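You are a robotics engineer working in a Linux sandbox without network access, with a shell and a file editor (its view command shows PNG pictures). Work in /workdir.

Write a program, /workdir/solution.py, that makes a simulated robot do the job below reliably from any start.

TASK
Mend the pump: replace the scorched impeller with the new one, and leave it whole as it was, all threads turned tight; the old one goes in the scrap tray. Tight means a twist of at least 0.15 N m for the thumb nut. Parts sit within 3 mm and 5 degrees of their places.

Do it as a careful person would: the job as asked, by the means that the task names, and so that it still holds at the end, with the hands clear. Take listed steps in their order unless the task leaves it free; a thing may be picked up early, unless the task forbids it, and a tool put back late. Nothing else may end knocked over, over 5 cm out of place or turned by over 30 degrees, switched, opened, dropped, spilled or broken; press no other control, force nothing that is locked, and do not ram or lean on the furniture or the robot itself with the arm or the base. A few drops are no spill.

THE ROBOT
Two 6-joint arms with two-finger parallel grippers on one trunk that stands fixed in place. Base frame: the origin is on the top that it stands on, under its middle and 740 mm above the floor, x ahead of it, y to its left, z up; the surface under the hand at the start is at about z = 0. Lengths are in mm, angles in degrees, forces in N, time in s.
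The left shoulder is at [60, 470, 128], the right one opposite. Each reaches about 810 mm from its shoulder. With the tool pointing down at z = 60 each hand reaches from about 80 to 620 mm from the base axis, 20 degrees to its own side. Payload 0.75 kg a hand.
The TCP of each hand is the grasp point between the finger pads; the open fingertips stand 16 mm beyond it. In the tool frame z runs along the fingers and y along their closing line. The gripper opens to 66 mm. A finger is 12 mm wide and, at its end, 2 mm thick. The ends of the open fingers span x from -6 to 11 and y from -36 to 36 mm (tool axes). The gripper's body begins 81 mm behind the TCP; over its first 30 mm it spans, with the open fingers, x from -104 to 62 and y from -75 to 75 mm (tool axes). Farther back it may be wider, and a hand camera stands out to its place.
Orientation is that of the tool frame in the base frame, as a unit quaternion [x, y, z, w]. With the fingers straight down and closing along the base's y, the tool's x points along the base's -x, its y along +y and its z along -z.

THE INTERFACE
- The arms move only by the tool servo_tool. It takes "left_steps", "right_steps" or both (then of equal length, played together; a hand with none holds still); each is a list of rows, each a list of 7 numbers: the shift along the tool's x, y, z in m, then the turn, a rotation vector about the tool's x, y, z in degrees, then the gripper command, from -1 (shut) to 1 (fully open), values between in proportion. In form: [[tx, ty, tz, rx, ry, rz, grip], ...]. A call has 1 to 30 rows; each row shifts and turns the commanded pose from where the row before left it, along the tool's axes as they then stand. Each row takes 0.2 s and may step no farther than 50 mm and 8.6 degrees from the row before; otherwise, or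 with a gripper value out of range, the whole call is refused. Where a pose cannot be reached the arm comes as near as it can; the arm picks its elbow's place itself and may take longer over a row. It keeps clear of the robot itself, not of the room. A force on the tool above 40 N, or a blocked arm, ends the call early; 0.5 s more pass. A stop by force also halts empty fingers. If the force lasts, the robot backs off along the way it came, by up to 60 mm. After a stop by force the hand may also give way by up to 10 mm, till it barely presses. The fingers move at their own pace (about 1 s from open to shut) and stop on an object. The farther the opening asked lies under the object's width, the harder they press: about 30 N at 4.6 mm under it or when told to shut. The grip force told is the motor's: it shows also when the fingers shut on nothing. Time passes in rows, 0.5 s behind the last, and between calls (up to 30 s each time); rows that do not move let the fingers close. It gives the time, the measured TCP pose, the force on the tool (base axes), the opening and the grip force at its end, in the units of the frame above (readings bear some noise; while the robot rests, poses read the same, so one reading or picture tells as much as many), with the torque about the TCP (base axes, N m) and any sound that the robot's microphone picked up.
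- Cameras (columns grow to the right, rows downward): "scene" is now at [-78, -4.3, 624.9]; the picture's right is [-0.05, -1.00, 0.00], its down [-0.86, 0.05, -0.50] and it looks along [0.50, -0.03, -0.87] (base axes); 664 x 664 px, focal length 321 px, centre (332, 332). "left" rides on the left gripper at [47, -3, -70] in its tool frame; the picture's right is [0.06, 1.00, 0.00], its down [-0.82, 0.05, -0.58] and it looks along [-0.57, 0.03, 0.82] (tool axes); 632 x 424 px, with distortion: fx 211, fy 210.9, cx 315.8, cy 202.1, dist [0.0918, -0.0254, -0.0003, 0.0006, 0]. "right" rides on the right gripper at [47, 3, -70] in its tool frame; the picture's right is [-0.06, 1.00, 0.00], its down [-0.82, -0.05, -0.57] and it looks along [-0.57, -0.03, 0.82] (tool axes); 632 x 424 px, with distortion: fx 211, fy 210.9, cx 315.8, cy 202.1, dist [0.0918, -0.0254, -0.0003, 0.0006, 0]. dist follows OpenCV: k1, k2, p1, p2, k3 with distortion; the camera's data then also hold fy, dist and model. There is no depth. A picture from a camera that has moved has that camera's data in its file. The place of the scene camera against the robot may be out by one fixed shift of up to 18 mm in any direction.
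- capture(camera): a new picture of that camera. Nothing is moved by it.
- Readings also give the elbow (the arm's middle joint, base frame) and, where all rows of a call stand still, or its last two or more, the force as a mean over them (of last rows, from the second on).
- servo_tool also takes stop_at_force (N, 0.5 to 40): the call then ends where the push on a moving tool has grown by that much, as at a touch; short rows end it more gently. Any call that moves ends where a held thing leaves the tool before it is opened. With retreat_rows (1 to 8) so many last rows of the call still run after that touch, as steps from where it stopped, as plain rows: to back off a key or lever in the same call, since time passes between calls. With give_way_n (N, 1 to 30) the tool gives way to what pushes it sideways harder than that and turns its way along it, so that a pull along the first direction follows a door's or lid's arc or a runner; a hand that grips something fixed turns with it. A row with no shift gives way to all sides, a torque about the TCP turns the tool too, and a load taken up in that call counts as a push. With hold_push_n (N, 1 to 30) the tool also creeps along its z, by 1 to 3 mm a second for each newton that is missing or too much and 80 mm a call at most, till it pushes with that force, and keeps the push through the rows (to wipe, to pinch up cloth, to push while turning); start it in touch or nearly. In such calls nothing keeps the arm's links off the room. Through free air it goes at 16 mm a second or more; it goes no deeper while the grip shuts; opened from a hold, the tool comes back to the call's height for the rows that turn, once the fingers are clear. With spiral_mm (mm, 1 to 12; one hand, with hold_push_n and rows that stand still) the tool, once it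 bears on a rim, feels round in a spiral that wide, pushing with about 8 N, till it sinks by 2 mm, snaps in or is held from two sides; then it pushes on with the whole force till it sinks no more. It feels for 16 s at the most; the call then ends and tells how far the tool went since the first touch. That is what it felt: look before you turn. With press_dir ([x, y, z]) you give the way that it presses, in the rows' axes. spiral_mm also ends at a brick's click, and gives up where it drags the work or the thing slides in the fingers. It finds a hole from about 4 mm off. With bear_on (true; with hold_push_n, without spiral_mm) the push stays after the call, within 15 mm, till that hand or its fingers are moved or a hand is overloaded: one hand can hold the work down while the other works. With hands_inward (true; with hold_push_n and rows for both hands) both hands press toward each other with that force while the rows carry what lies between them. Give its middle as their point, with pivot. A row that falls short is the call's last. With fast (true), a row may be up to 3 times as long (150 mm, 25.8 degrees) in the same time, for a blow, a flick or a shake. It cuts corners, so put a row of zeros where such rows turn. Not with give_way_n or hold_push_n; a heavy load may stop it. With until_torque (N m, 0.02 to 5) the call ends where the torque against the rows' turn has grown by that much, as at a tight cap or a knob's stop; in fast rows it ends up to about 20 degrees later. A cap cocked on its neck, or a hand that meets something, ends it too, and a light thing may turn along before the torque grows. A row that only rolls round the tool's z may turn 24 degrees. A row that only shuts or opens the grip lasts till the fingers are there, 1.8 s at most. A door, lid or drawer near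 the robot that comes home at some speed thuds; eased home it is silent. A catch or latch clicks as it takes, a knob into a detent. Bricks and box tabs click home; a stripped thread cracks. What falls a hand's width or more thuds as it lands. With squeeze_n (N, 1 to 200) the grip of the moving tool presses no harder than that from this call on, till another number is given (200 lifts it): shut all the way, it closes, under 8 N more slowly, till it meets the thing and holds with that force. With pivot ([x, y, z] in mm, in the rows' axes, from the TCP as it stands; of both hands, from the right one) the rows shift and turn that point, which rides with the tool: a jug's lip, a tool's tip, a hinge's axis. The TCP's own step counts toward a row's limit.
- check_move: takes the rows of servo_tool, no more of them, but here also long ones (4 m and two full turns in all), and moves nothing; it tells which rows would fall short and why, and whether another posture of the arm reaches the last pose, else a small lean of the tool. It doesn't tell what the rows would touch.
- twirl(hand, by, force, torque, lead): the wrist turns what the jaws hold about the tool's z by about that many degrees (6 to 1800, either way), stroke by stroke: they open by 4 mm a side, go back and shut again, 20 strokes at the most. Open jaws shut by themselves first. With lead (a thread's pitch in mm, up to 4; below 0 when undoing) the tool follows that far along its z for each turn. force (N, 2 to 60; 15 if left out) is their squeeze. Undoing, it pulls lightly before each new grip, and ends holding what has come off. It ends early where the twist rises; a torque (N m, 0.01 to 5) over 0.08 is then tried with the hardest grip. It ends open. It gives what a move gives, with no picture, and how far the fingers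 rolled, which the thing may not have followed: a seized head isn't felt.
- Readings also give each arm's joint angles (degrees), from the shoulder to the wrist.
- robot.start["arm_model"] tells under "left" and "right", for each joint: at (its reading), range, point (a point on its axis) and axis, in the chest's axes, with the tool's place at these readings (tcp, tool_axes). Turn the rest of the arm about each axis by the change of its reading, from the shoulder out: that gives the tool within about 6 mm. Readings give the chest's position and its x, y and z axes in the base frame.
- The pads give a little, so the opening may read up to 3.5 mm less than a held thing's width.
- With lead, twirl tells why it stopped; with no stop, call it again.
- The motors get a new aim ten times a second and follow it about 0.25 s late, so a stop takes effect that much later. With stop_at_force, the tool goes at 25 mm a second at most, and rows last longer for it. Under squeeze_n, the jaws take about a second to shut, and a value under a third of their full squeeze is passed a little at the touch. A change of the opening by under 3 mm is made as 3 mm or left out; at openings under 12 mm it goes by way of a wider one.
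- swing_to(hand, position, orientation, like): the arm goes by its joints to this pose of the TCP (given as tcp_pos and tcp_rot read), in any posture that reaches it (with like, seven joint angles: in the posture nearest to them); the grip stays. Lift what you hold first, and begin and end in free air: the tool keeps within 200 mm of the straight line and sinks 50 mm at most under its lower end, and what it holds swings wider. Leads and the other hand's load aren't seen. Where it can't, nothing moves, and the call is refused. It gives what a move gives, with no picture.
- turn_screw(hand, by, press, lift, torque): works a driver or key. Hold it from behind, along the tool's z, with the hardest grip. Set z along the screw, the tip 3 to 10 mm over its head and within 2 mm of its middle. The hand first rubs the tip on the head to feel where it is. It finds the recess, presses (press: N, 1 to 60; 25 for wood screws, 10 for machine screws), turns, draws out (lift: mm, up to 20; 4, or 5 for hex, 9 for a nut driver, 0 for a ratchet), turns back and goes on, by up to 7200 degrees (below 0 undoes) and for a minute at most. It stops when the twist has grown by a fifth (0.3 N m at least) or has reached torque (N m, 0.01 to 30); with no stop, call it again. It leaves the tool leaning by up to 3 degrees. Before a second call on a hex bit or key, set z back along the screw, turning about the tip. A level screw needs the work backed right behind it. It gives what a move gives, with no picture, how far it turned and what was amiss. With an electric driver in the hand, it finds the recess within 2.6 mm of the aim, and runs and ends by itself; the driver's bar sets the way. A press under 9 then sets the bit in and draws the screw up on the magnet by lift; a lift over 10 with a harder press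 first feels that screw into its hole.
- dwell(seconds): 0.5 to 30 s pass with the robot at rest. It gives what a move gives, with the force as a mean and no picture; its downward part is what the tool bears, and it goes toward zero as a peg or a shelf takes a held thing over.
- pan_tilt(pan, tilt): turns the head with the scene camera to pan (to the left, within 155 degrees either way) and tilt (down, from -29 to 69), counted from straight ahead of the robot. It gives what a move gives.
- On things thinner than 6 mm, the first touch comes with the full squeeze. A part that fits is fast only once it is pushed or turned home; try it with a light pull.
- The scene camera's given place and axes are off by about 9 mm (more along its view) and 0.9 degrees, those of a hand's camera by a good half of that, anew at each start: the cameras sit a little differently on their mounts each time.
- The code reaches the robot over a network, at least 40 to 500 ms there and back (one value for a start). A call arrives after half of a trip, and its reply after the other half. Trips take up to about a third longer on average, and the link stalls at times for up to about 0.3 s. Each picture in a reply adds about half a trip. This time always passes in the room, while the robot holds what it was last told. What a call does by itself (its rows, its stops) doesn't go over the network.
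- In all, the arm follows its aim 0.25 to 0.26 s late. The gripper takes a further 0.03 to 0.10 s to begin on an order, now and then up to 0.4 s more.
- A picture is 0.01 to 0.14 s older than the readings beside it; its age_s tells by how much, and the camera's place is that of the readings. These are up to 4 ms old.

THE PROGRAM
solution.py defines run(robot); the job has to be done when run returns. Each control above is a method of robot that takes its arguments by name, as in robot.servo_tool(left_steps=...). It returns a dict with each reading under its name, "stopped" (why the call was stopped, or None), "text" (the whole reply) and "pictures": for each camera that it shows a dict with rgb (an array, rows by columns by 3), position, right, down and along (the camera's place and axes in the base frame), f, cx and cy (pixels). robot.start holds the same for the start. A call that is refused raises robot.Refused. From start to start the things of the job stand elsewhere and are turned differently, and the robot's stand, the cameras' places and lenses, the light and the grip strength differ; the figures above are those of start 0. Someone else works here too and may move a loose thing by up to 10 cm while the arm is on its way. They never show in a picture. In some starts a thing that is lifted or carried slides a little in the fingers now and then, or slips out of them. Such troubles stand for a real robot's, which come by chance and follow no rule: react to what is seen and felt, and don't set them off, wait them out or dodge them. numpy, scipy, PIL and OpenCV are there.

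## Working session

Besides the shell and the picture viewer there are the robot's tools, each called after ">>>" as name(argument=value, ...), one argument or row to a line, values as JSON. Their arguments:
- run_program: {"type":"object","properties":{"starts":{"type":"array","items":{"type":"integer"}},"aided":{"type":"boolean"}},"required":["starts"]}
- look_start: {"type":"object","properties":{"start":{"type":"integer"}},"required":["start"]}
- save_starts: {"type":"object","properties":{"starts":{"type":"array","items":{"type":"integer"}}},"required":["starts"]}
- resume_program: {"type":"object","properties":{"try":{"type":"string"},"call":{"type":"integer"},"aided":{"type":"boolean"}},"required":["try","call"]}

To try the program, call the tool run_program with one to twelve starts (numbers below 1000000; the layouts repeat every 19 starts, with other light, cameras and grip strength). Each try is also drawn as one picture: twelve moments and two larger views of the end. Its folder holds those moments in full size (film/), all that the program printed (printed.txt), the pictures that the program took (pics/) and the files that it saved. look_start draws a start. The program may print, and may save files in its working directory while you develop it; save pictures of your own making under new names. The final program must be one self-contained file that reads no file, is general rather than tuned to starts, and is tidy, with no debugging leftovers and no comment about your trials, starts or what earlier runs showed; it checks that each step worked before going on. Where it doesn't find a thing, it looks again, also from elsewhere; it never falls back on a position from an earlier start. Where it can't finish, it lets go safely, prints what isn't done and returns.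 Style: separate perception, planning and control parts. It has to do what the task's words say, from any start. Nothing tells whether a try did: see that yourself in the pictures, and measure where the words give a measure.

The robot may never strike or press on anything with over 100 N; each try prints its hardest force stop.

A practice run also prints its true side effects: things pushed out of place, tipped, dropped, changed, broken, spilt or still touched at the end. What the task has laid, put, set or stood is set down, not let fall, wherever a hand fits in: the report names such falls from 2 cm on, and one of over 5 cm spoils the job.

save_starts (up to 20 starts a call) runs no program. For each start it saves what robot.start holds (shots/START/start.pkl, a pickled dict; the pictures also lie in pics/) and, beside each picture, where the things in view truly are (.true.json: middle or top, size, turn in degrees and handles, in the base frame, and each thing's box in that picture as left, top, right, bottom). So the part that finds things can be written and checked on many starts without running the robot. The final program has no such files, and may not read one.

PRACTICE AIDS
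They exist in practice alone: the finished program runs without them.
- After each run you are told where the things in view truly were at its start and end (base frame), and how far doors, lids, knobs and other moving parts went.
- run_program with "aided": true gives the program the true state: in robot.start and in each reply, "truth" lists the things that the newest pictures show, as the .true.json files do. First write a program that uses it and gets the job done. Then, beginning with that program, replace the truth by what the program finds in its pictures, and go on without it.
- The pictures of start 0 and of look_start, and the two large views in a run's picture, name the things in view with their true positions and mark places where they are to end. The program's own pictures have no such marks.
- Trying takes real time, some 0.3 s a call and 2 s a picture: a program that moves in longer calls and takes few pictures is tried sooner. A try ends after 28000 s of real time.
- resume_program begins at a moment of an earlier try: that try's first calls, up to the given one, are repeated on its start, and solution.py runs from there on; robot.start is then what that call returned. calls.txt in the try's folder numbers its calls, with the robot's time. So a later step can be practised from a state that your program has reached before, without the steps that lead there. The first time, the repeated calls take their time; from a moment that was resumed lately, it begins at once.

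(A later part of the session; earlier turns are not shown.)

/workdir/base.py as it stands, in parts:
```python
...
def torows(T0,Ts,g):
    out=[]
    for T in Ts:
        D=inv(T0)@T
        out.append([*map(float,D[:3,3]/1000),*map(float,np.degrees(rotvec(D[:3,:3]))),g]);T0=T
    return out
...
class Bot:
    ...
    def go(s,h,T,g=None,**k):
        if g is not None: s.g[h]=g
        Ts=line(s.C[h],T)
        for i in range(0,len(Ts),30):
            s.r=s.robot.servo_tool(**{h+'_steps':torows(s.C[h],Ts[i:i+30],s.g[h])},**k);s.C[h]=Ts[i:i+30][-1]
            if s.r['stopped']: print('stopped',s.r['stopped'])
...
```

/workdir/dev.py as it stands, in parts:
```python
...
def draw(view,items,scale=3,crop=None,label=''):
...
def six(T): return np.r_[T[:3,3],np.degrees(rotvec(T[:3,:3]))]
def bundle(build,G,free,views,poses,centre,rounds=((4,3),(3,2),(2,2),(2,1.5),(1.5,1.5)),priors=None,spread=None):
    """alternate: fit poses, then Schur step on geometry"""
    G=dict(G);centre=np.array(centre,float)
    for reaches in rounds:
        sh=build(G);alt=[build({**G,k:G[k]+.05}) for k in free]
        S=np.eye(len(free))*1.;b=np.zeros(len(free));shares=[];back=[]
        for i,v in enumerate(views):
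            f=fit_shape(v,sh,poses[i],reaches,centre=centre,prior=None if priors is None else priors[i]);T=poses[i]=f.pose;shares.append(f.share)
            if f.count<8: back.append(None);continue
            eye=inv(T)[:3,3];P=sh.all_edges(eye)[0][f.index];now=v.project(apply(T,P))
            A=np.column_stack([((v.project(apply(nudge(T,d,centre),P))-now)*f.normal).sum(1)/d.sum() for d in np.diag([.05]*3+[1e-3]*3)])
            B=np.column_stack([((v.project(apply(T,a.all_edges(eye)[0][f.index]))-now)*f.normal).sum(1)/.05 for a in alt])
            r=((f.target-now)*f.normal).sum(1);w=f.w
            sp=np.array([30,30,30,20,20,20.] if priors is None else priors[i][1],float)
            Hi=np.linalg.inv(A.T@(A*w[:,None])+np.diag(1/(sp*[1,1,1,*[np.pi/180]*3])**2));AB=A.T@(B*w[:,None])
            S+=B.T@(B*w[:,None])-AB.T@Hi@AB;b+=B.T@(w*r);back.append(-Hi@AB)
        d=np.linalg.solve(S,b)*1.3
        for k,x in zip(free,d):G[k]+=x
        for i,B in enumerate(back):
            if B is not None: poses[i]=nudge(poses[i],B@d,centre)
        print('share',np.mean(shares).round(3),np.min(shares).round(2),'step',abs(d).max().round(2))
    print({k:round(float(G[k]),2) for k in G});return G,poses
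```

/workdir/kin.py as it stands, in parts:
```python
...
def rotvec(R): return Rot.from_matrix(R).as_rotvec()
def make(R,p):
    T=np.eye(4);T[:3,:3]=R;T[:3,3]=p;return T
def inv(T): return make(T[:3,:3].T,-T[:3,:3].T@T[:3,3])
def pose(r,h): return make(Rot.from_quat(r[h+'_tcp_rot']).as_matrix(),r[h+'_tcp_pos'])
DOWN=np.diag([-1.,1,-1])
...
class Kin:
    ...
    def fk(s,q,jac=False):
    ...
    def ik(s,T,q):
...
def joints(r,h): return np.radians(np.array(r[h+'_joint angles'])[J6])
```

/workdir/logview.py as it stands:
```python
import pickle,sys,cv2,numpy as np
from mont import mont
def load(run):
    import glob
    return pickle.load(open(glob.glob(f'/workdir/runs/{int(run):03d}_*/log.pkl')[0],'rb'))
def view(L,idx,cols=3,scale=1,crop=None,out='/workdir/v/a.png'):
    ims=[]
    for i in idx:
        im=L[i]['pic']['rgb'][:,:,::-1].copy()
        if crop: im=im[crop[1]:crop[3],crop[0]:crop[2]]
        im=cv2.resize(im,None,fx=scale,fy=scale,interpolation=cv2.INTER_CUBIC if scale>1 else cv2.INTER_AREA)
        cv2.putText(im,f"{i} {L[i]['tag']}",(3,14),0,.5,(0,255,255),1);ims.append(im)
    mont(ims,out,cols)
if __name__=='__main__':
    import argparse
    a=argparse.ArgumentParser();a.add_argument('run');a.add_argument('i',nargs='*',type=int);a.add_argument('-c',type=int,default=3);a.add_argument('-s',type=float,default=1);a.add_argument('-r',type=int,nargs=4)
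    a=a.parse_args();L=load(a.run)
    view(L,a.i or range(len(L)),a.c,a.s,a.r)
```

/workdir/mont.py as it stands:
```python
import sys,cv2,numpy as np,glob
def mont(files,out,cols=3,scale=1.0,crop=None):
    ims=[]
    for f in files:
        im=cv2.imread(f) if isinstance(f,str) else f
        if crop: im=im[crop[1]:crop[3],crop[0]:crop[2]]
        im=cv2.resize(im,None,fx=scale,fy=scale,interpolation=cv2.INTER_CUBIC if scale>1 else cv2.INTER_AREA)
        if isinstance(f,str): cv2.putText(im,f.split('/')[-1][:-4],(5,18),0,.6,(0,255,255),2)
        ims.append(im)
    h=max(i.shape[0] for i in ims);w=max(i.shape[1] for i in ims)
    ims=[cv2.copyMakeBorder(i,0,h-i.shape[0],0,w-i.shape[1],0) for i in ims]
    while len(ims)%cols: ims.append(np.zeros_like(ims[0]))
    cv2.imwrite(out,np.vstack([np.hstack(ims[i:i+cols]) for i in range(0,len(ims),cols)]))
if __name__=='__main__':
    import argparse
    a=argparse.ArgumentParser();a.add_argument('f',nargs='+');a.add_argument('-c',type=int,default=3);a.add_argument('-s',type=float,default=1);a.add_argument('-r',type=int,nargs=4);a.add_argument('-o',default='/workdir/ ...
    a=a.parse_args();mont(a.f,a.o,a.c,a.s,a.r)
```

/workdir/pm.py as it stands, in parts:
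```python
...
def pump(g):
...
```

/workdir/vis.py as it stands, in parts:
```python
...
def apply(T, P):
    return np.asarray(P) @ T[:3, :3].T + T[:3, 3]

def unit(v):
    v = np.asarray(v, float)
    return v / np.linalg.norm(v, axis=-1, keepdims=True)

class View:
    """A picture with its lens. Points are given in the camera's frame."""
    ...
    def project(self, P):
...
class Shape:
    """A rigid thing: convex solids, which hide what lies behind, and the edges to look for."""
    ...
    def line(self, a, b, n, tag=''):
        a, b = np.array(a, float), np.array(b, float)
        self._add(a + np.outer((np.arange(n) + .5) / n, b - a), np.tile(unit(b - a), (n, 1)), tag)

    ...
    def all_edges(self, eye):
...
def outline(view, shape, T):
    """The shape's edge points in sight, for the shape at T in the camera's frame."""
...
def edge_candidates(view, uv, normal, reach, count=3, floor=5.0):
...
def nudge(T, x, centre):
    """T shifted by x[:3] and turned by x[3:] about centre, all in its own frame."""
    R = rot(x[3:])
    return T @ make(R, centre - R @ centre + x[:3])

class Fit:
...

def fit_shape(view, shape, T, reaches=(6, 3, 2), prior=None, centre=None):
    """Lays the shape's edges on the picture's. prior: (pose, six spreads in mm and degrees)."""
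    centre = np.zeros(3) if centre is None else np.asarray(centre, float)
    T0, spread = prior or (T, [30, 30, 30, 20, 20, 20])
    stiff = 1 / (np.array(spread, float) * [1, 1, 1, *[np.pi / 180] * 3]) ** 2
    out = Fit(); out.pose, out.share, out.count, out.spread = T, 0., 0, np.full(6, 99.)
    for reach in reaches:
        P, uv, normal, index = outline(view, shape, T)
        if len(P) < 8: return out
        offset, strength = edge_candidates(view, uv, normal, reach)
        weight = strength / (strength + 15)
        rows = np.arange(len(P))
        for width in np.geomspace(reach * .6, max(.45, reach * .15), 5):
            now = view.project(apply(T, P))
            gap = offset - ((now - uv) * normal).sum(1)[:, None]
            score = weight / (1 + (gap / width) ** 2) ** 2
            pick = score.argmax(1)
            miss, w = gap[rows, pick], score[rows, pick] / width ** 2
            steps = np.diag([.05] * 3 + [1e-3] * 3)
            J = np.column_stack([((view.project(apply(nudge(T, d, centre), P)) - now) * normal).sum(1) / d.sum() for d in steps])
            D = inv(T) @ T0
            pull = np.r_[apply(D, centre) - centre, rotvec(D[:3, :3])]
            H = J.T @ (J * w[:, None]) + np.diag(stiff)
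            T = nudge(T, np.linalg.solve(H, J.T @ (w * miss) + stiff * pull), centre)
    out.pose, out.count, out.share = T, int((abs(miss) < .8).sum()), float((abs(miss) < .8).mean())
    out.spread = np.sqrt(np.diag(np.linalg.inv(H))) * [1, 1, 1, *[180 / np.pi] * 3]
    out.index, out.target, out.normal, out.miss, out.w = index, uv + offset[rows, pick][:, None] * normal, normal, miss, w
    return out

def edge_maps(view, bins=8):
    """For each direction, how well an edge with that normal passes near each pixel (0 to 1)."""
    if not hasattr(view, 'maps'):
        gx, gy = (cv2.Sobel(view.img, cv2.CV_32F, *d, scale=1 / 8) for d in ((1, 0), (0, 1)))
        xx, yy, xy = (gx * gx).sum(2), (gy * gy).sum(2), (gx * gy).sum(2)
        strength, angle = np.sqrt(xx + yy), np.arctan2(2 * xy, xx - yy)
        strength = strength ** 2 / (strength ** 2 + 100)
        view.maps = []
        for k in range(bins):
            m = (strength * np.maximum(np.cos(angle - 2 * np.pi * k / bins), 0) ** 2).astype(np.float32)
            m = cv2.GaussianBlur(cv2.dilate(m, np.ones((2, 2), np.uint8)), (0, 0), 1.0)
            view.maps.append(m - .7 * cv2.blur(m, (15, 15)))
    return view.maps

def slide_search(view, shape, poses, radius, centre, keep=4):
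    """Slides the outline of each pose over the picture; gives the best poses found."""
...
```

View /workdir/v/a.png

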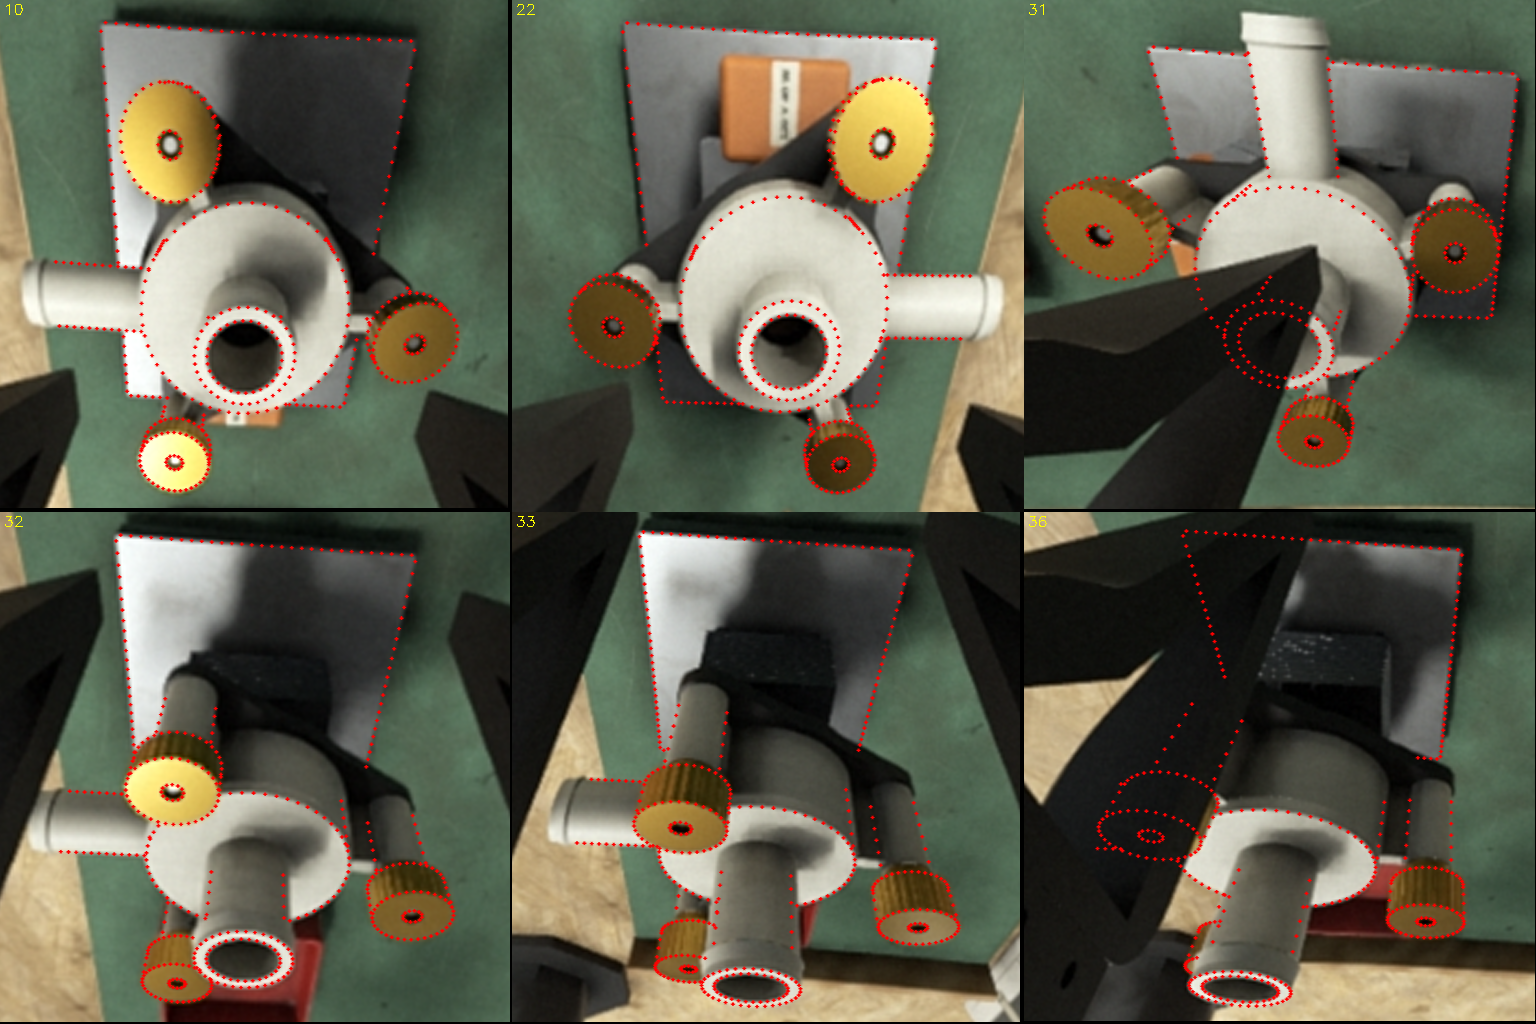

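```bash
cd /workdir; python3 -c "
from dev import *
L=load(6)
ims=[]
for i in (0,2,4,5,37,42):
    print(L[i]['r'][L[i]['h']+'_finger_gap'])
    im=(255*(L[i]['pic']['rgb'][:,:,::-1]/255.)**.5).astype(np.uint8)
    ims.append(cv2.resize(im[130:424,100:540],None,fx=1.5,fy=1.5,interpolation=cv2.INTER_CUBIC))
mont(ims,'v/a.png',2)
print([l['r'][l['h']+'_finger_gap'] for l in L if l['tag']=='gap'])
"
```

```text
65.9
33.0
13.0
0.0
65.9
0.0
[65.9, 49.9, 33.0, 23.0, 13.0, 0.0, 65.9, 65.9, 49.9, 33.0, 23.0, 13.0, 0.0, 65.9]
```

View /workdir/v/a.png

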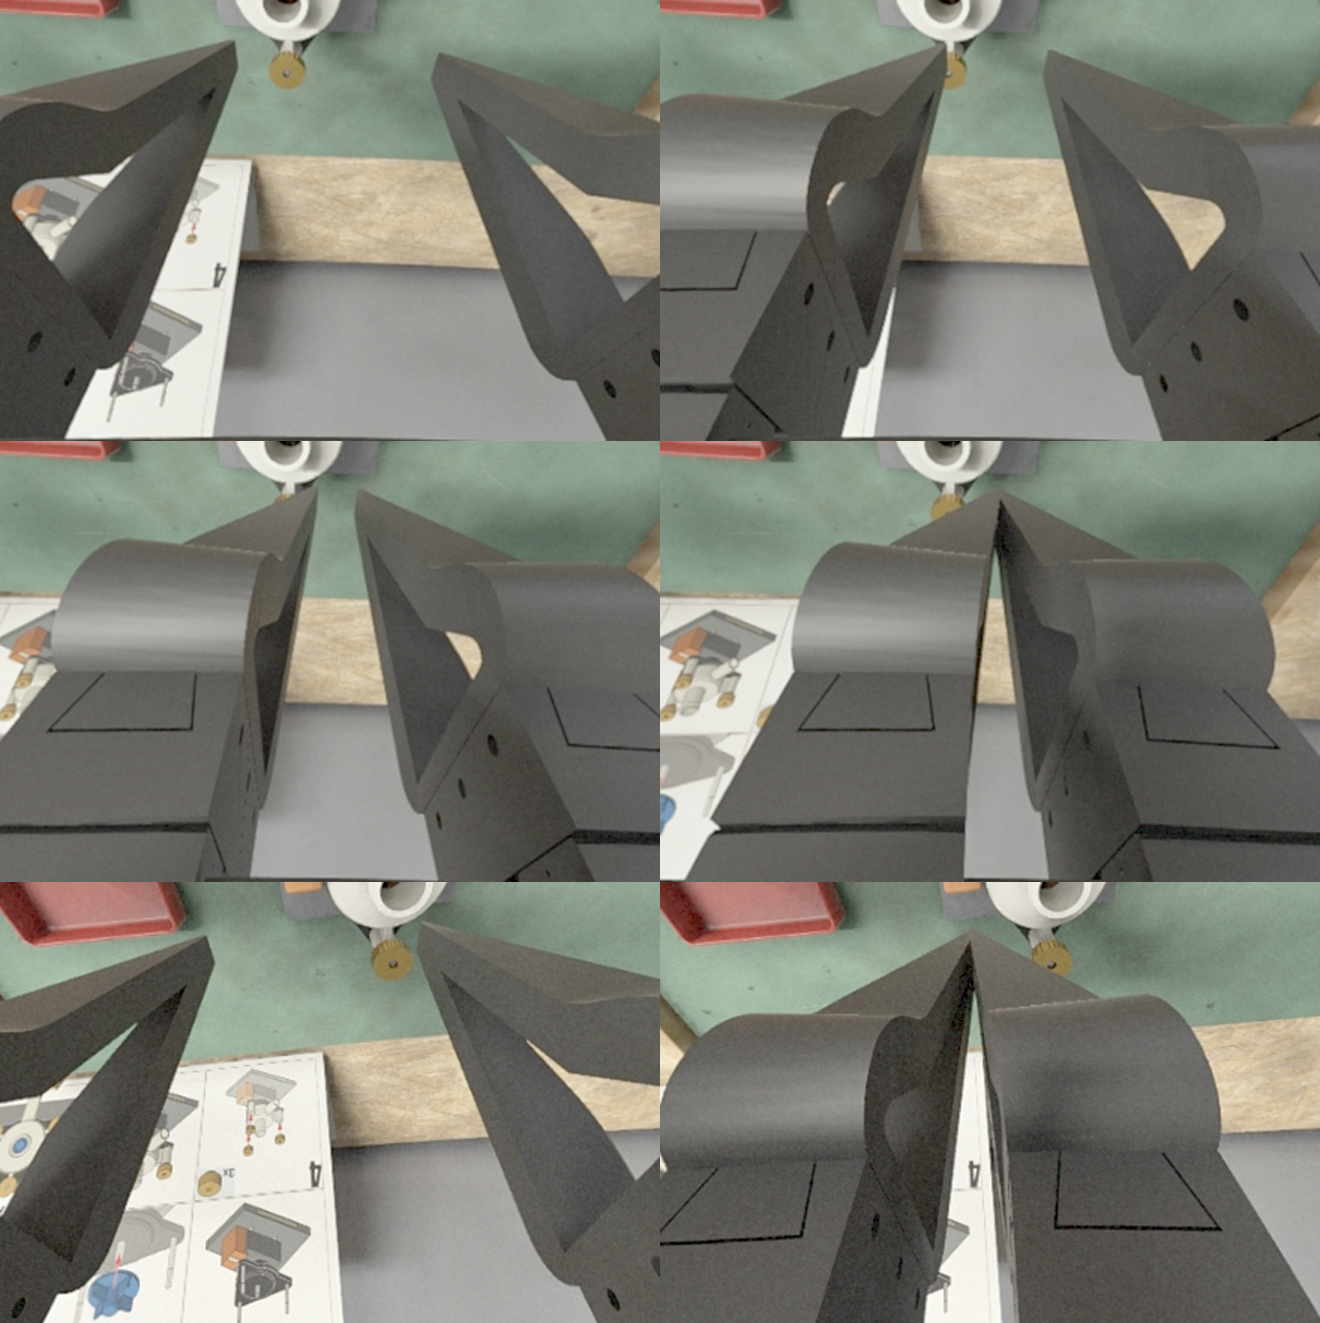

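```bash
cd /workdir; python3 - <<'EOF'
s=open('vis.py').read()
i=s.index('def fit_shape');j=s.index('def edge_maps')
s=s[:i]+'''def fit_shape(view, shape, T, reaches=(6, 3, 2), prior=None, centre=None):
    return fit_views([(view, shape, np.eye(4))], T, reaches, prior, centre)

def fit_views(sights, T, reaches=(6, 3, 2), prior=None, centre=None):
    """Lays the shape's edges on the pictures'. sights: (view, shape, camera from T's frame).
    prior: (pose, six spreads in mm and degrees)."""
    centre = np.zeros(3) if centre is None else np.asarray(centre, float)
    T0, spread = prior or (T, [30, 30, 30, 20, 20, 20])
    stiff = 1 / (np.array(spread, float) * [1, 1, 1, *[np.pi / 180] * 3]) ** 2
    out = Fit(); out.pose, out.share, out.count, out.spread = T, 0., 0, np.full(6, 99.)
    for reach in reaches:
        seen = [(view, A, *outline(view, shape, A @ T)) for view, shape, A in sights]
        seen = [s for s in seen if len(s[2])]
        if sum(len(s[2]) for s in seen) < 8: return out
        uv, normal = (np.vstack([s[k] for s in seen]) for k in (3, 4))
        offset, strength = map(np.vstack, zip(*[edge_candidates(s[0], s[3], s[4], reach) for s in seen]))
        def across(T):
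            return ((np.vstack([view.project(apply(A @ T, P)) for view, A, P, *_ in seen]) - uv) * normal).sum(1)
        weight = strength / (strength + 15)
        rows = np.arange(len(uv))
        J = np.column_stack([across(nudge(T, d, centre)) / d.sum() for d in np.diag([.05] * 3 + [1e-3] * 3)])
        for width in np.geomspace(reach * .6, max(.45, reach * .15), 6):
            gap = offset - across(T)[:, None]
            score = weight / (1 + (gap / width) ** 2) ** 2
            pick = score.argmax(1)
            miss, w = gap[rows, pick], score[rows, pick] / width ** 2
            D = inv(T) @ T0
            pull = np.r_[apply(D, centre) - centre, rotvec(D[:3, :3])]
            H = J.T @ (J * w[:, None]) + np.diag(stiff)
            T = nudge(T, np.linalg.solve(H, J.T @ (w * miss) + stiff * pull), centre)
    out.pose, out.count, out.share = T, int((abs(miss) < .8).sum()), float((abs(miss) < .8).mean())
    out.spread = np.sqrt(np.diag(np.linalg.inv(H))) * [1, 1, 1, *[180 / np.pi] * 3]
    out.seen, out.target, out.normal, out.miss, out.w = seen, uv + offset[rows, pick][:, None] * normal, normal, miss, w
    return out

'''+s[j:]
open('vis.py','w').write(s)
s=open('dev.py').read()
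s=s[:s.index('def bundle')]+'''
def bundle(build,G,free,groups,poses,centre,rounds=((4,3),(3,2),(2,2),(2,1.5),(1.5,1.5)),priors=None,gs=1.):
    """groups: list of lists of (view,arg); build(G,arg)"""
    G=dict(G);centre=np.array(centre,float)
    for reaches in rounds:
        cache={}
        def shapes(arg):
            if arg not in cache: cache[arg]=[build(G,arg)]+[build({**G,k:G[k]+.05},arg) for k in free]
            return cache[arg]
        S=np.eye(len(free))*gs;b=np.zeros(len(free));shares=[];back=[]
        for i,g in enumerate(groups):
            f=fit_views([(v,shapes(a)[0],np.eye(4)) for v,a in g],poses[i],reaches,centre=centre,prior=None if priors is None else priors[i]);T=poses[i]=f.pose;shares.append(f.share)
            if f.count<8: back.append(None);continue
            eye=inv(T)[:3,3];args={id(v):a for v,a in g}
            def proj(T,k): return np.vstack([s[0].project(apply(T,shapes(args[id(s[0])])[k].all_edges(eye)[0][s[5]])) for s in f.seen])
            now=proj(T,0)
            A=np.column_stack([((proj(nudge(T,d,centre),0)-now)*f.normal).sum(1)/d.sum() for d in np.diag([.05]*3+[1e-3]*3)])
            B=np.column_stack([((proj(T,k+1)-now)*f.normal).sum(1)/.05 for k in range(len(free))])
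            r=((f.target-now)*f.normal).sum(1);w=f.w
            sp=np.array([30,30,30,20,20,20.] if priors is None else priors[i][1],float)
            Hi=np.linalg.inv(A.T@(A*w[:,None])+np.diag(1/(sp*[1,1,1,*[np.pi/180]*3])**2));AB=A.T@(B*w[:,None])
            S+=B.T@(B*w[:,None])-AB.T@Hi@AB;b+=B.T@(w*r);back.append(-Hi@AB)
        d=np.linalg.solve(S,b)*1.2
        for k,x in zip(free,d):G[k]+=x
        for i,B in enumerate(back):
            if B is not None: poses[i]=nudge(poses[i],B@d,centre)
        print('share',np.mean(shares).round(3),np.min(shares).round(2),'step',abs(d).max().round(2))
    print({k:round(float(G[k]),2) for k in G});return G,poses
'''
open('dev.py','w').write(s)
EOF
cat > fit3.py <<'EOF'
from dev import *
import pickle
F=dict(xa=6.,xb=-6.,ya=0.,yo=1.5,xf=14.,yf=12.,xk=-16.,yk=2.,zt=16.)
def fingers(g,gap):
    s=Shape()
    for k in (1,-1):
        y=lambda v:k*(gap/2+v)
        s.line([g['xa'],y(g['ya']),g['zt']],[g['xb'],y(g['ya']),g['zt']],6)
        s.line([g['xa'],y(g['yo']),g['zt']],[g['xf'],y(g['yf']),-10],20)
        s.line([g['xb'],y(g['ya']),g['zt']],[g['xk'],y(g['yk']),-30],30)
    return s
if __name__=='__main__':
    L=load(6);ims=[]
    for i in (0,2,4,37,39,41):
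        l=L[i];v=View(l['pic']);T=inv(v.told)@pose(l['r'],l['h']);print(six(inv(T)))
        s=fingers(F,l['r'][l['h']+'_finger_gap'])
        ims.append(draw(v,[(s,T)],1.3,[100,130,540,400]))
    mont(ims,'v/a.png',3)
EOF
python3 fit3.py
```

```text
[ 48.38  -2.36 -70.6  -27.97 -26.45  83.58]
[ 48.77  -2.6  -70.69 -28.04 -26.41  83.54]
[ 48.07  -2.6  -70.69 -28.04 -26.39  83.57]
[ 47.53   2.46 -68.97 -26.85 -28.48  90.12]
[ 47.22   2.61 -69.08 -26.84 -28.58  90.18]
[ 47.39   2.58 -68.98 -26.79 -28.51  90.12]
```

View /workdir/v/a.png

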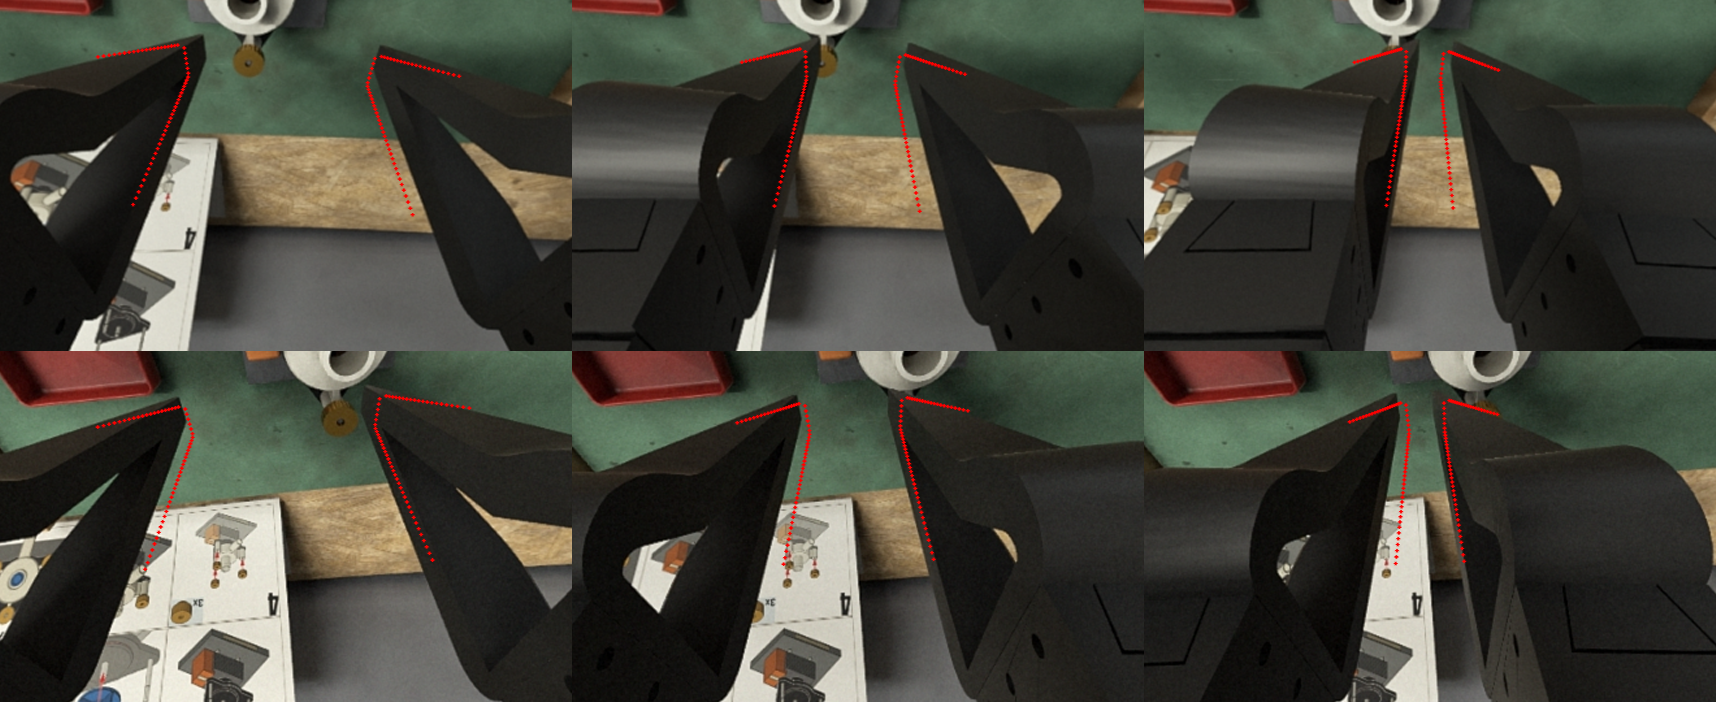

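```bash
cd /workdir; cat > fit4.py <<'EOF'
from pm import *
from fit3 import fingers,F
import pickle
from scipy.optimize import least_squares
L=load(6);res=pickle.load(open('poses6.pkl','rb'));G=pickle.load(open('G.pkl','rb'));G.update(ir=12.8,barb=13.1);sh=pump(G)
c=np.array([0,0,115.]);X={}
for h in ('left','right'):
    idx=[i for i in res if L[i]['h']==h and L[i]['tag']=='roll']
    views=[View(L[i]['pic']) for i in idx]
    cams=[make(np.eye(3),[279.3,20.2,0])@inv(fit_shape(v,sh,res[i],(3,2,1.5),centre=c).pose) for i,v in zip(idx,views)]
    tools=[pose(L[i]['r'],h) for i in idx]
    X0=inv(tools[0])@views[0].told
    def resid(x):
        E=nudge(np.eye(4),x[:6],np.array([280,20,200.]));Xm=nudge(np.eye(4),np.r_[x[6:8],0,x[8:10],0],np.zeros(3))@X0
        out=[]
        for C,T in zip(cams,tools):
            D=inv(E@T)@C@inv(Xm);out+=[*apply(D,[0,0,70])-[0,0,70],*np.degrees(rotvec(D[:3,:3]))*2]
        resid.X=Xm
        return np.array(out)
    s=least_squares(resid,np.zeros(10),loss='soft_l1',f_scale=.3);r=resid(s.x).reshape(-1,6)
    print(h,'E',s.x[:3],np.degrees(s.x[3:6]),'X',s.x[6:8],np.degrees(s.x[8:]));print(r.std(0));print(r.T)
    X[h]=resid.X
pickle.dump(X,open('X6.pkl','wb'))
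ims=[]
F.update(xa=4,xb=-3,xf=15,yf=16)
for i in (0,2,4,37,39,41):
    l=L[i];v=View(l['pic']);T=inv(X[l['h']])
    s=fingers(F,l['r'][l['h']+'_finger_gap'])
    ims.append(draw(v,[(s,T)],1.3,[100,130,540,400]))
mont(ims,'v/a.png',3)
EOF
python3 fit4.py
```

```text
left E [ 0.98  4.   11.4 ] [-0.18  1.92 -0.83] X [ 2.64 -4.74] [-0.38  0.02]
[0.16 0.12 0.13 0.13 0.1  0.08]
[[ 0.46  0.12  0.16 -0.17  0.07 -0.04 -0.19 -0.11 -0.06  0.04  0.12 -0.05 -0.16 -0.18  0.03  0.21 -0.12 -0.06  0.12]
 [ 0.08  0.18 -0.04  0.    0.01 -0.06  0.17  0.14 -0.13  0.01  0.08  0.17  0.1  -0.05 -0.05 -0.14 -0.11 -0.11 -0.25]
 [-0.23  0.23 -0.02 -0.08  0.07  0.   -0.05  0.01  0.03 -0.21 -0.    0.13  0.01 -0.02 -0.13 -0.14  0.01  0.15  0.29]
 [ 0.12 -0.16 -0.02  0.06 -0.1   0.04 -0.06 -0.17  0.14 -0.   -0.03 -0.07  0.02  0.08 -0.15  0.13 -0.21  0.11  0.29]
 [ 0.09 -0.06  0.04 -0.01  0.06  0.14 -0.    0.01 -0.07  0.02 -0.08 -0.02  0.14 -0.04 -0.02 -0.27 -0.2   0.15  0.06]
 [-0.08 -0.03  0.11  0.   -0.02 -0.06  0.09 -0.09  0.08 -0.14 -0.04  0.07  0.06  0.08  0.16 -0.1   0.01  0.03 -0.13]]
right E [0.66 0.69 8.85] [ 1.27  0.59 -2.9 ] X [2.18 4.02] [ 0.04 -0.35]
[0.07 0.1  0.11 0.09 0.1  0.11]
[[ 0.09  0.07 -0.14  0.01  0.06 -0.13  0.03  0.01  0.06  0.05 -0.01 -0.    0.03  0.07 -0.08 -0.    0.02 -0.04 -0.13]
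 [-0.16  0.12 -0.19  0.06  0.07 -0.04 -0.17 -0.03  0.08  0.04 -0.03  0.07  0.13 -0.04 -0.08  0.17  0.04  0.01 -0.06]
 [ 0.04  0.05 -0.09  0.02  0.03  0.    0.05 -0.05  0.13  0.05 -0.04 -0.12 -0.07 -0.04  0.02 -0.11  0.25  0.12 -0.27]
 [ 0.09 -0.01 -0.11 -0.   -0.12  0.07  0.01  0.11  0.09 -0.    0.09 -0.07 -0.14 -0.13  0.09 -0.11  0.    0.07  0.07]
 [ 0.04  0.05  0.08  0.04  0.14 -0.03 -0.1  -0.05 -0.01  0.06 -0.25  0.13  0.1  -0.18  0.02  0.09 -0.02 -0.07 -0.07]
 [ 0.13 -0.13  0.12 -0.01 -0.08  0.09 -0.11  0.16  0.06  0.03  0.19  0.1  -0.1  -0.01  0.08 -0.17 -0.07 -0.18 -0.09]]
```

View /workdir/v/a.png

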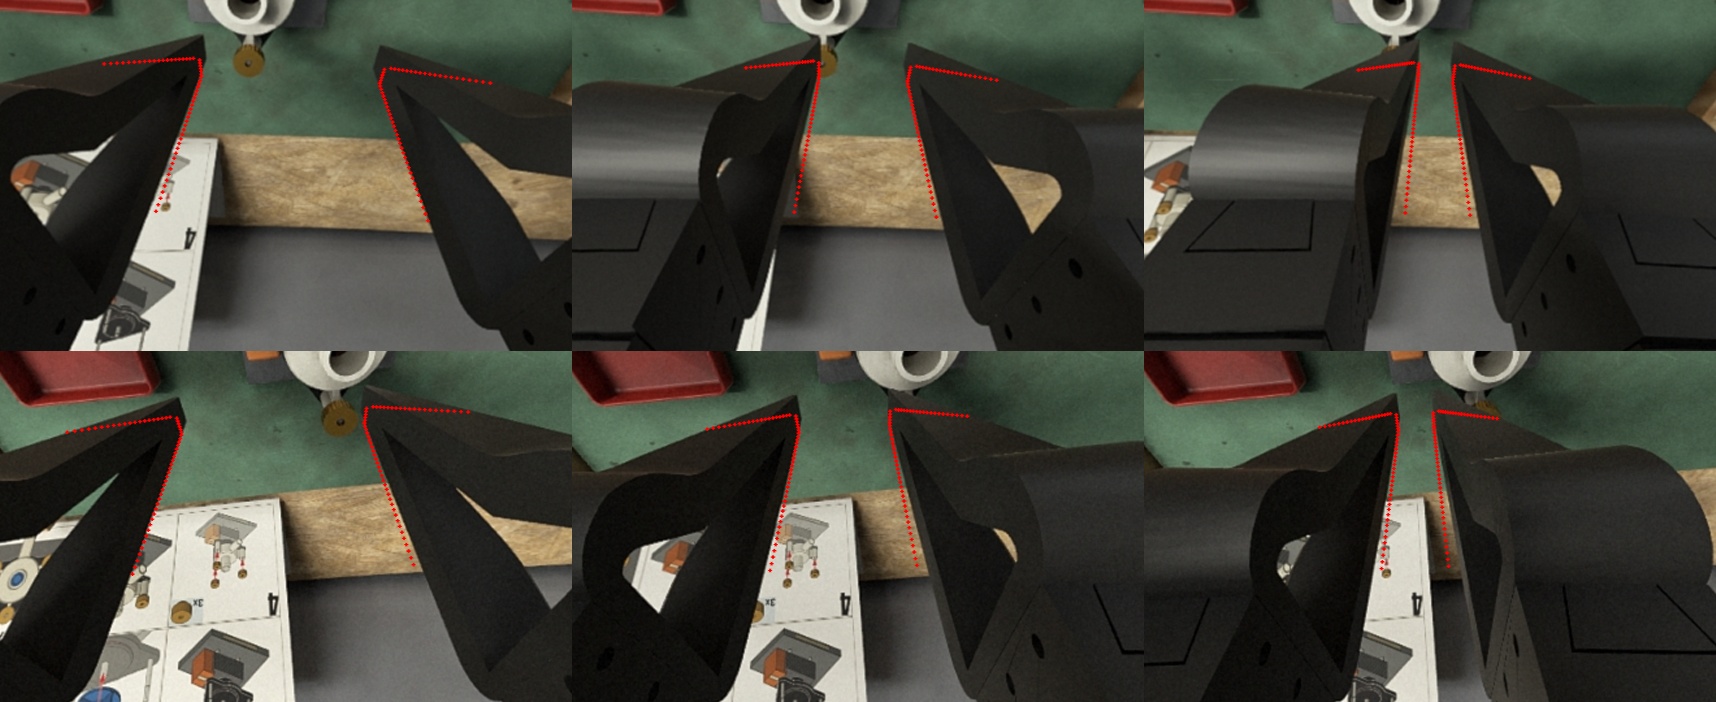

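```bash
cd /workdir; cat > fit5.py <<'EOF'
from dev import *
from fit3 import fingers,F
import pickle
L=load(6);X=pickle.load(open('X6.pkl','rb'))
F.update(xa=10,xb=3,xf=13,yf=16,xk=-14,yk=3,yo=1,zt=16)
groups=[[(View(l['pic']),l['r'][h+'_finger_gap']) for l in L if l['h']==h and l['tag']=='gap' and l['r'][h+'_finger_gap']>5] for h in X]
poses=[inv(X[h]) for h in X]
priors=[(p,[.1,.1,10,.05,.05,1]) for p in poses]
F,poses=bundle(fingers,F,[k for k in F if k!='zt'],groups,poses,[0,0,0],rounds=((10,8),(8,8),(8,6),(6,4),(4,4),(4,3),(3,2),(3,2),(2,2),(2,2),(2,1.5),(2,1.5)),priors=priors,gs=.02)
for p,h in zip(poses,X): print(six(inv(p)@inv(X[h])),six(inv(p)))
mont([draw(g[i][0],[(fingers(F,g[i][1]),T)],2.2,[200,140,450,330]) for g,T in zip(groups,poses) for i in (0,2,4)],'v/a.png',3)
pickle.dump(F,open('F.pkl','wb'))
EOF
python3 fit5.py
```

```text
share 0.44 0.4 step 3.73
share 0.943 0.93 step 1.77
share 0.96 0.94 step 0.23
share 0.96 0.94 step 0.04
share 0.958 0.94 step 0.02
share 0.959 0.94 step 0.04
share 0.958 0.94 step 0.02
share 0.959 0.94 step 0.01
share 0.959 0.94 step 0.0
share 0.959 0.94 step 0.01
share 0.959 0.94 step 0.01
share 0.958 0.94 step 0.0
{'xa': 8.42, 'xb': -1.34, 'ya': -0.1, 'yo': 2.06, 'xf': 13.76, 'yf': 13.14, 'xk': -17.82, 'yk': 4.56, 'zt': 16.0}
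[-0.07  0.16 -9.31 -0.05  0.01 -0.33] [ 51.01  -7.82 -80.02 -28.36 -26.05  83.34]
[ 0.07 -0.05 -6.58  0.05 -0.01  0.46] [ 49.87   6.98 -75.24 -26.92 -29.08  90.54]
```

View /workdir/v/a.png

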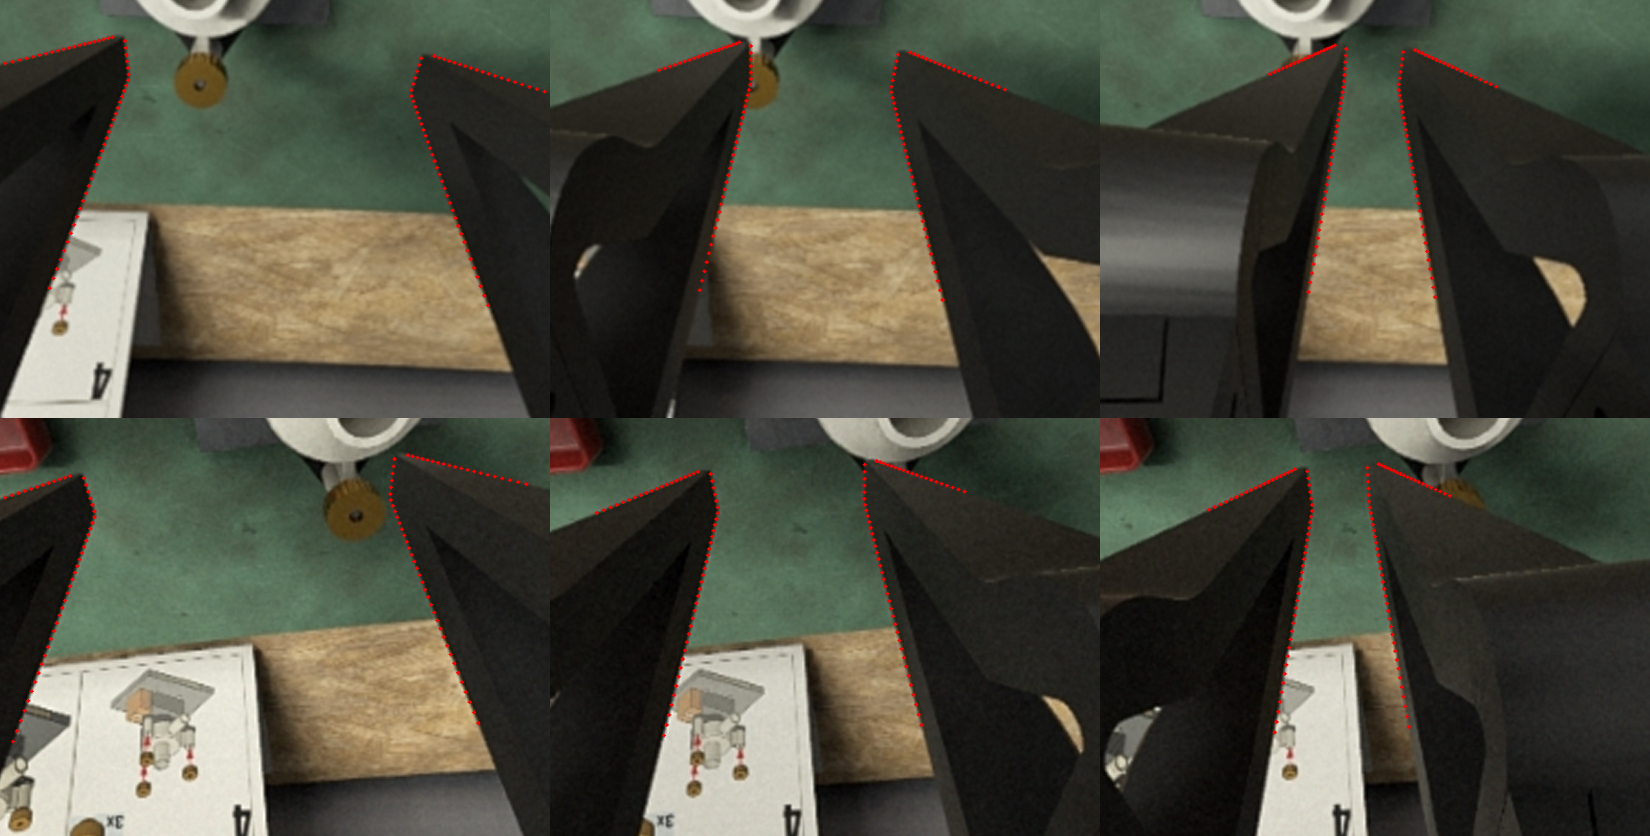

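```bash
cd /workdir; cat > fit6.py <<'EOF'
from dev import *
from fit3 import fingers
import pickle
F=pickle.load(open('F.pkl','rb'));out=[]
for s in range(19):
    st=pickle.load(open(f'shots/{s}/start.pkl','rb'));line=''
    for h in('left','right'):
        v=View(st['pictures'][h]);T0=inv(v.told)@pose(st,h);sh=fingers(F,st[h+'_finger_gap']);c=np.array([0,0,10.])
        ray=unit(apply(T0,c))
        fits=[fit_shape(v,sh,P,(4,3,2),prior=(T0,[6,6,6,.4,.4,.4]),centre=inv(T0)[:3,3]) for P in slide_search(v,sh,[make(np.eye(3),ray*d)@T0 for d in np.arange(-15,20,2.)],30,c,3)]
        f=max(fits,key=lambda f:f.share);d=six(inv(f.pose)@T0);d[:3]=inv(f.pose)[:3,3]-inv(T0)[:3,3];out.append(d)
        line+=f'{h} {f.share:.2f} {d} '
    print(s,line,inv(T0)[:3,3])
print(np.mean(out,0),np.std(out,0),f.spread)
EOF
python3 fit6.py
```

```text
0 left 1.00 [ 2.52 -5.09 -9.29 -0.32  0.04 -0.37] right 1.00 [ 2.87  4.39 -6.08  0.17 -0.35  0.58]  [ 46.95   2.67 -69.16]
1 left 0.90 [-2.41  2.74  1.81 -0.03 -0.25 -0.31] right 0.97 [-9.29 -0.91 10.71 -0.18 -0.4  -0.36]  [ 47.14   2.91 -69.24]
2 left 1.00 [  9.62  -0.66 -12.76  -0.37  -0.09  -0.42] right 0.97 [-1.1   2.49  1.18  0.16 -0.83 -0.16]  [ 46.85   2.68 -69.34]
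3 left 1.00 [ 3.34 -0.94 -3.67 -0.26 -0.36 -0.25] right 1.00 [-8.99 -1.93  0.79  0.34 -0.47  0.1 ]  [ 47.62   2.77 -68.72]
4 left 0.95 [ 3.53  0.21  0.71 -0.19 -0.13  0.17] right 1.00 [-4.31 -0.11 -3.   -0.48 -0.51  0.17]  [ 47.41   2.75 -68.94]
5 left 0.92 [-1.17 -1.41 -2.82 -0.25 -0.46  0.02] right 0.98 [-0.08 -3.51 -1.84 -0.4   0.07 -0.04]  [ 47.35   2.7  -69.25]
6 left 1.00 [ 0.89 -3.89 -2.19 -0.7  -0.37 -0.33] right 0.99 [-5.69  6.16 -3.9  -0.04 -0.41 -0.01]  [ 47.51   3.26 -69.02]
7 left 0.95 [-4.43 -1.43  4.54 -0.29 -0.74 -0.2 ] right 1.00 [ 0.69 -5.6  -3.36  0.26 -0.16 -0.04]  [ 47.42   3.21 -69.25]
8 left 0.96 [ 1.39  1.9  -1.07 -0.4  -0.18 -0.31] right 0.99 [ 3.85  2.21 -3.11  0.41 -0.22 -0.08]  [ 47.62   2.81 -69.15]
9 left 0.97 [ 6.42  3.22 -2.61  0.08 -0.14 -0.02] right 0.98 [ 5.2   1.74  2.74 -0.12 -0.33  0.42]  [ 47.21   3.08 -69.14]
10 left 0.97 [-0.23 -5.89  2.08 -0.34 -0.23  0.13] right 0.96 [2.17 1.54 0.74 0.05 0.08 0.57]  [ 47.61   2.77 -69.33]
11 left 0.95 [ 3.87  0.4  -2.71 -0.62  0.21 -0.  ] right 0.98 [ 1.4   0.73  0.23 -0.13 -0.54  0.24]  [ 47.42   3.04 -69.54]
12 left 0.96 [-5.9  -0.12 10.01 -0.51 -0.21 -0.1 ] right 0.98 [  5.12   3.61 -10.56  -0.11  -0.3    0.39]  [ 47.01   2.56 -69.25]
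13 left 0.99 [-4.86  4.95  5.47  0.31 -0.23 -0.05] right 0.99 [ 2.32  2.08 -4.04  0.05  0.02  0.03]  [ 47.35   2.8  -69.35]
14 left 0.97 [ 6.62 -4.37 -6.94 -0.32  0.17 -0.1 ] right 0.97 [-1.58  0.21  5.46  0.28 -0.1   0.6 ]  [ 47.21   3.14 -69.24]
15 left 0.98 [-0.89  4.79  3.77 -0.25  0.22  0.01] right 0.99 [ 1.59 -1.92 -3.81  0.22 -0.27  0.58]  [ 46.81   3.04 -69.25]
16 left 0.98 [-2.96  1.73  4.11 -0.25  0.15  0.07] right 0.97 [-2.65 -0.94  5.91  0.21  0.05  0.31]  [ 47.02   2.64 -69.34]
17 left 0.99 [-5.81 -3.9   3.3  -0.49 -0.13 -0.03] right 0.98 [-3.46  0.89  1.55  0.36  0.25  0.66]  [ 47.69   2.7  -69.06]
18 left 0.96 [ 6.9   1.03 -0.96 -0.26 -0.05  0.06] right 0.97 [-0.91  5.4   3.21  0.05  0.02  0.14]  [ 46.81   2.94 -69.35]
[ 0.09  0.26 -0.43 -0.11 -0.19  0.05] [4.4  3.08 5.04 0.29 0.25 0.29] [0.18 0.28 0.21 0.14 0.16 0.1 ]
```

```bash
cd /workdir; cat >> kin.py <<'EOF'
def fused(k,r,h):
    q0=joints(r,h);M=pose(r,h);F,J=k.fk(q0,True)
    e=np.r_[M[:3,3]-F[:3,3],rotvec(M[:3,:3]@F[:3,:3].T)]
    w=1/np.array([.05,.05,.05,6e-4,6e-4,6e-4])**2
    return q0+np.linalg.solve(J.T@(J*w[:,None])+np.eye(6)/np.radians(.035)**2,J.T@(w*e))
EOF
cat > exp4.py <<'EOF'
import time
def run(robot):
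    b=Bot(robot);rng=np.random.default_rng(0);D=[]
    b.go('right',make(DOWN,[280,-330,250]))
    h='left';k=b.K[h];t0=time.time()
    for p in ([280,60,210],[400,200,110]):
        b.go(h,make(DOWN,[p[0],p[1],230]));b.go(h,make(DOWN,p));q0=fused(k,b.r,h)
        for i in range(60):
            q=fused(k,b.r,h);t=b.r['t'];c0=k.ik(b.C[h],q)
            u=np.radians(rng.uniform(-1,1,6)*[.8,1.6,1.4,1,1,1]+[0,-.6,0,0,0,0])-np.clip(q-q0,-.02,.02)*.5
            c=q+u;n=[1,1,4][i%3]
            Ts=[k.fk(c0+(c-c0)*(j+1)/n) for j in range(n)]
            b.r=robot.servo_tool(left_steps=torows(b.C[h],Ts,1));b.C[h]=Ts[-1];q1=fused(k,b.r,h)
            b.r=robot.servo_tool(left_steps=[[0,0,0,0,0,0,1]]*3);q2=fused(k,b.r,h)
            D.append((p[0],n,c0,q,c,q1,q2,b.r['t']-t))
    print(time.time()-t0)
    pickle.dump(D,open('log.pkl','wb'))
EOF
cat kin.py base.py exp4.py > solution.py
```

```text
(no output)
```

>>> run_program(
  starts=[0],
  aided=true,
)

```text
start 0: the program ran to its end; ended at 274 s after 245 calls; force stops 0; side effects: none; picture: runs/007_start0/film.png
truly, at the start (base frame, mm): pump housing middle [273.0, 20.0, 113.0], turned -90.0 degrees; new impeller middle [230.0, 237.0, 20.0], turned 24.0 degrees; thumb nut middle [327.0, 20.0, 118.0], turned -90.0 degrees; thumb nut middle [259.0, 64.0, 118.0], turned -90.0 degrees; thumb nut middle [259.0, -23.0, 118.0], turned -90.0 degrees; scorched impeller middle [279.0, 20.0, 98.0], turned -90.0 degrees; pump scrap top [281.0, -195.0, 15.0], turned -90.0 degrees; pump motor middle [280.0, 20.0, 67.0], turned -90.0 degrees; scrap tray middle [281.0, -195.0, 25.0], turned -90.0 degrees; pump job board middle [341.0, 20.0, 17.0], turned -90.0 degrees; pump leaflet middle [611.0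, -250.0, 133.0], turned -90.0 degrees
truly, at the end (base frame, mm): pump housing middle [273.0, 20.0, 113.0], turned -90.0 degrees; new impeller middle [230.0, 237.0, 20.0], turned 24.0 degrees; thumb nut middle [327.0, 20.0, 118.0], turned -90.0 degrees; thumb nut middle [259.0, 64.0, 118.0], turned -90.0 degrees; thumb nut middle [259.0, -23.0, 118.0], turned -90.0 degrees; pump scrap top [281.0, -195.0, 15.0], turned -90.0 degrees; pump job board middle [341.0, 20.0, 17.0], turned -90.0 degrees; pump motor middle [280.0, 20.0, 67.0], turned -90.0 degrees; scrap tray middle [281.0, -195.0, 25.0], turned -90.0 degrees; pump leaflet middle [611.0, -250.0, 133.0], turned -90.0 degrees
134.0174331665039
```

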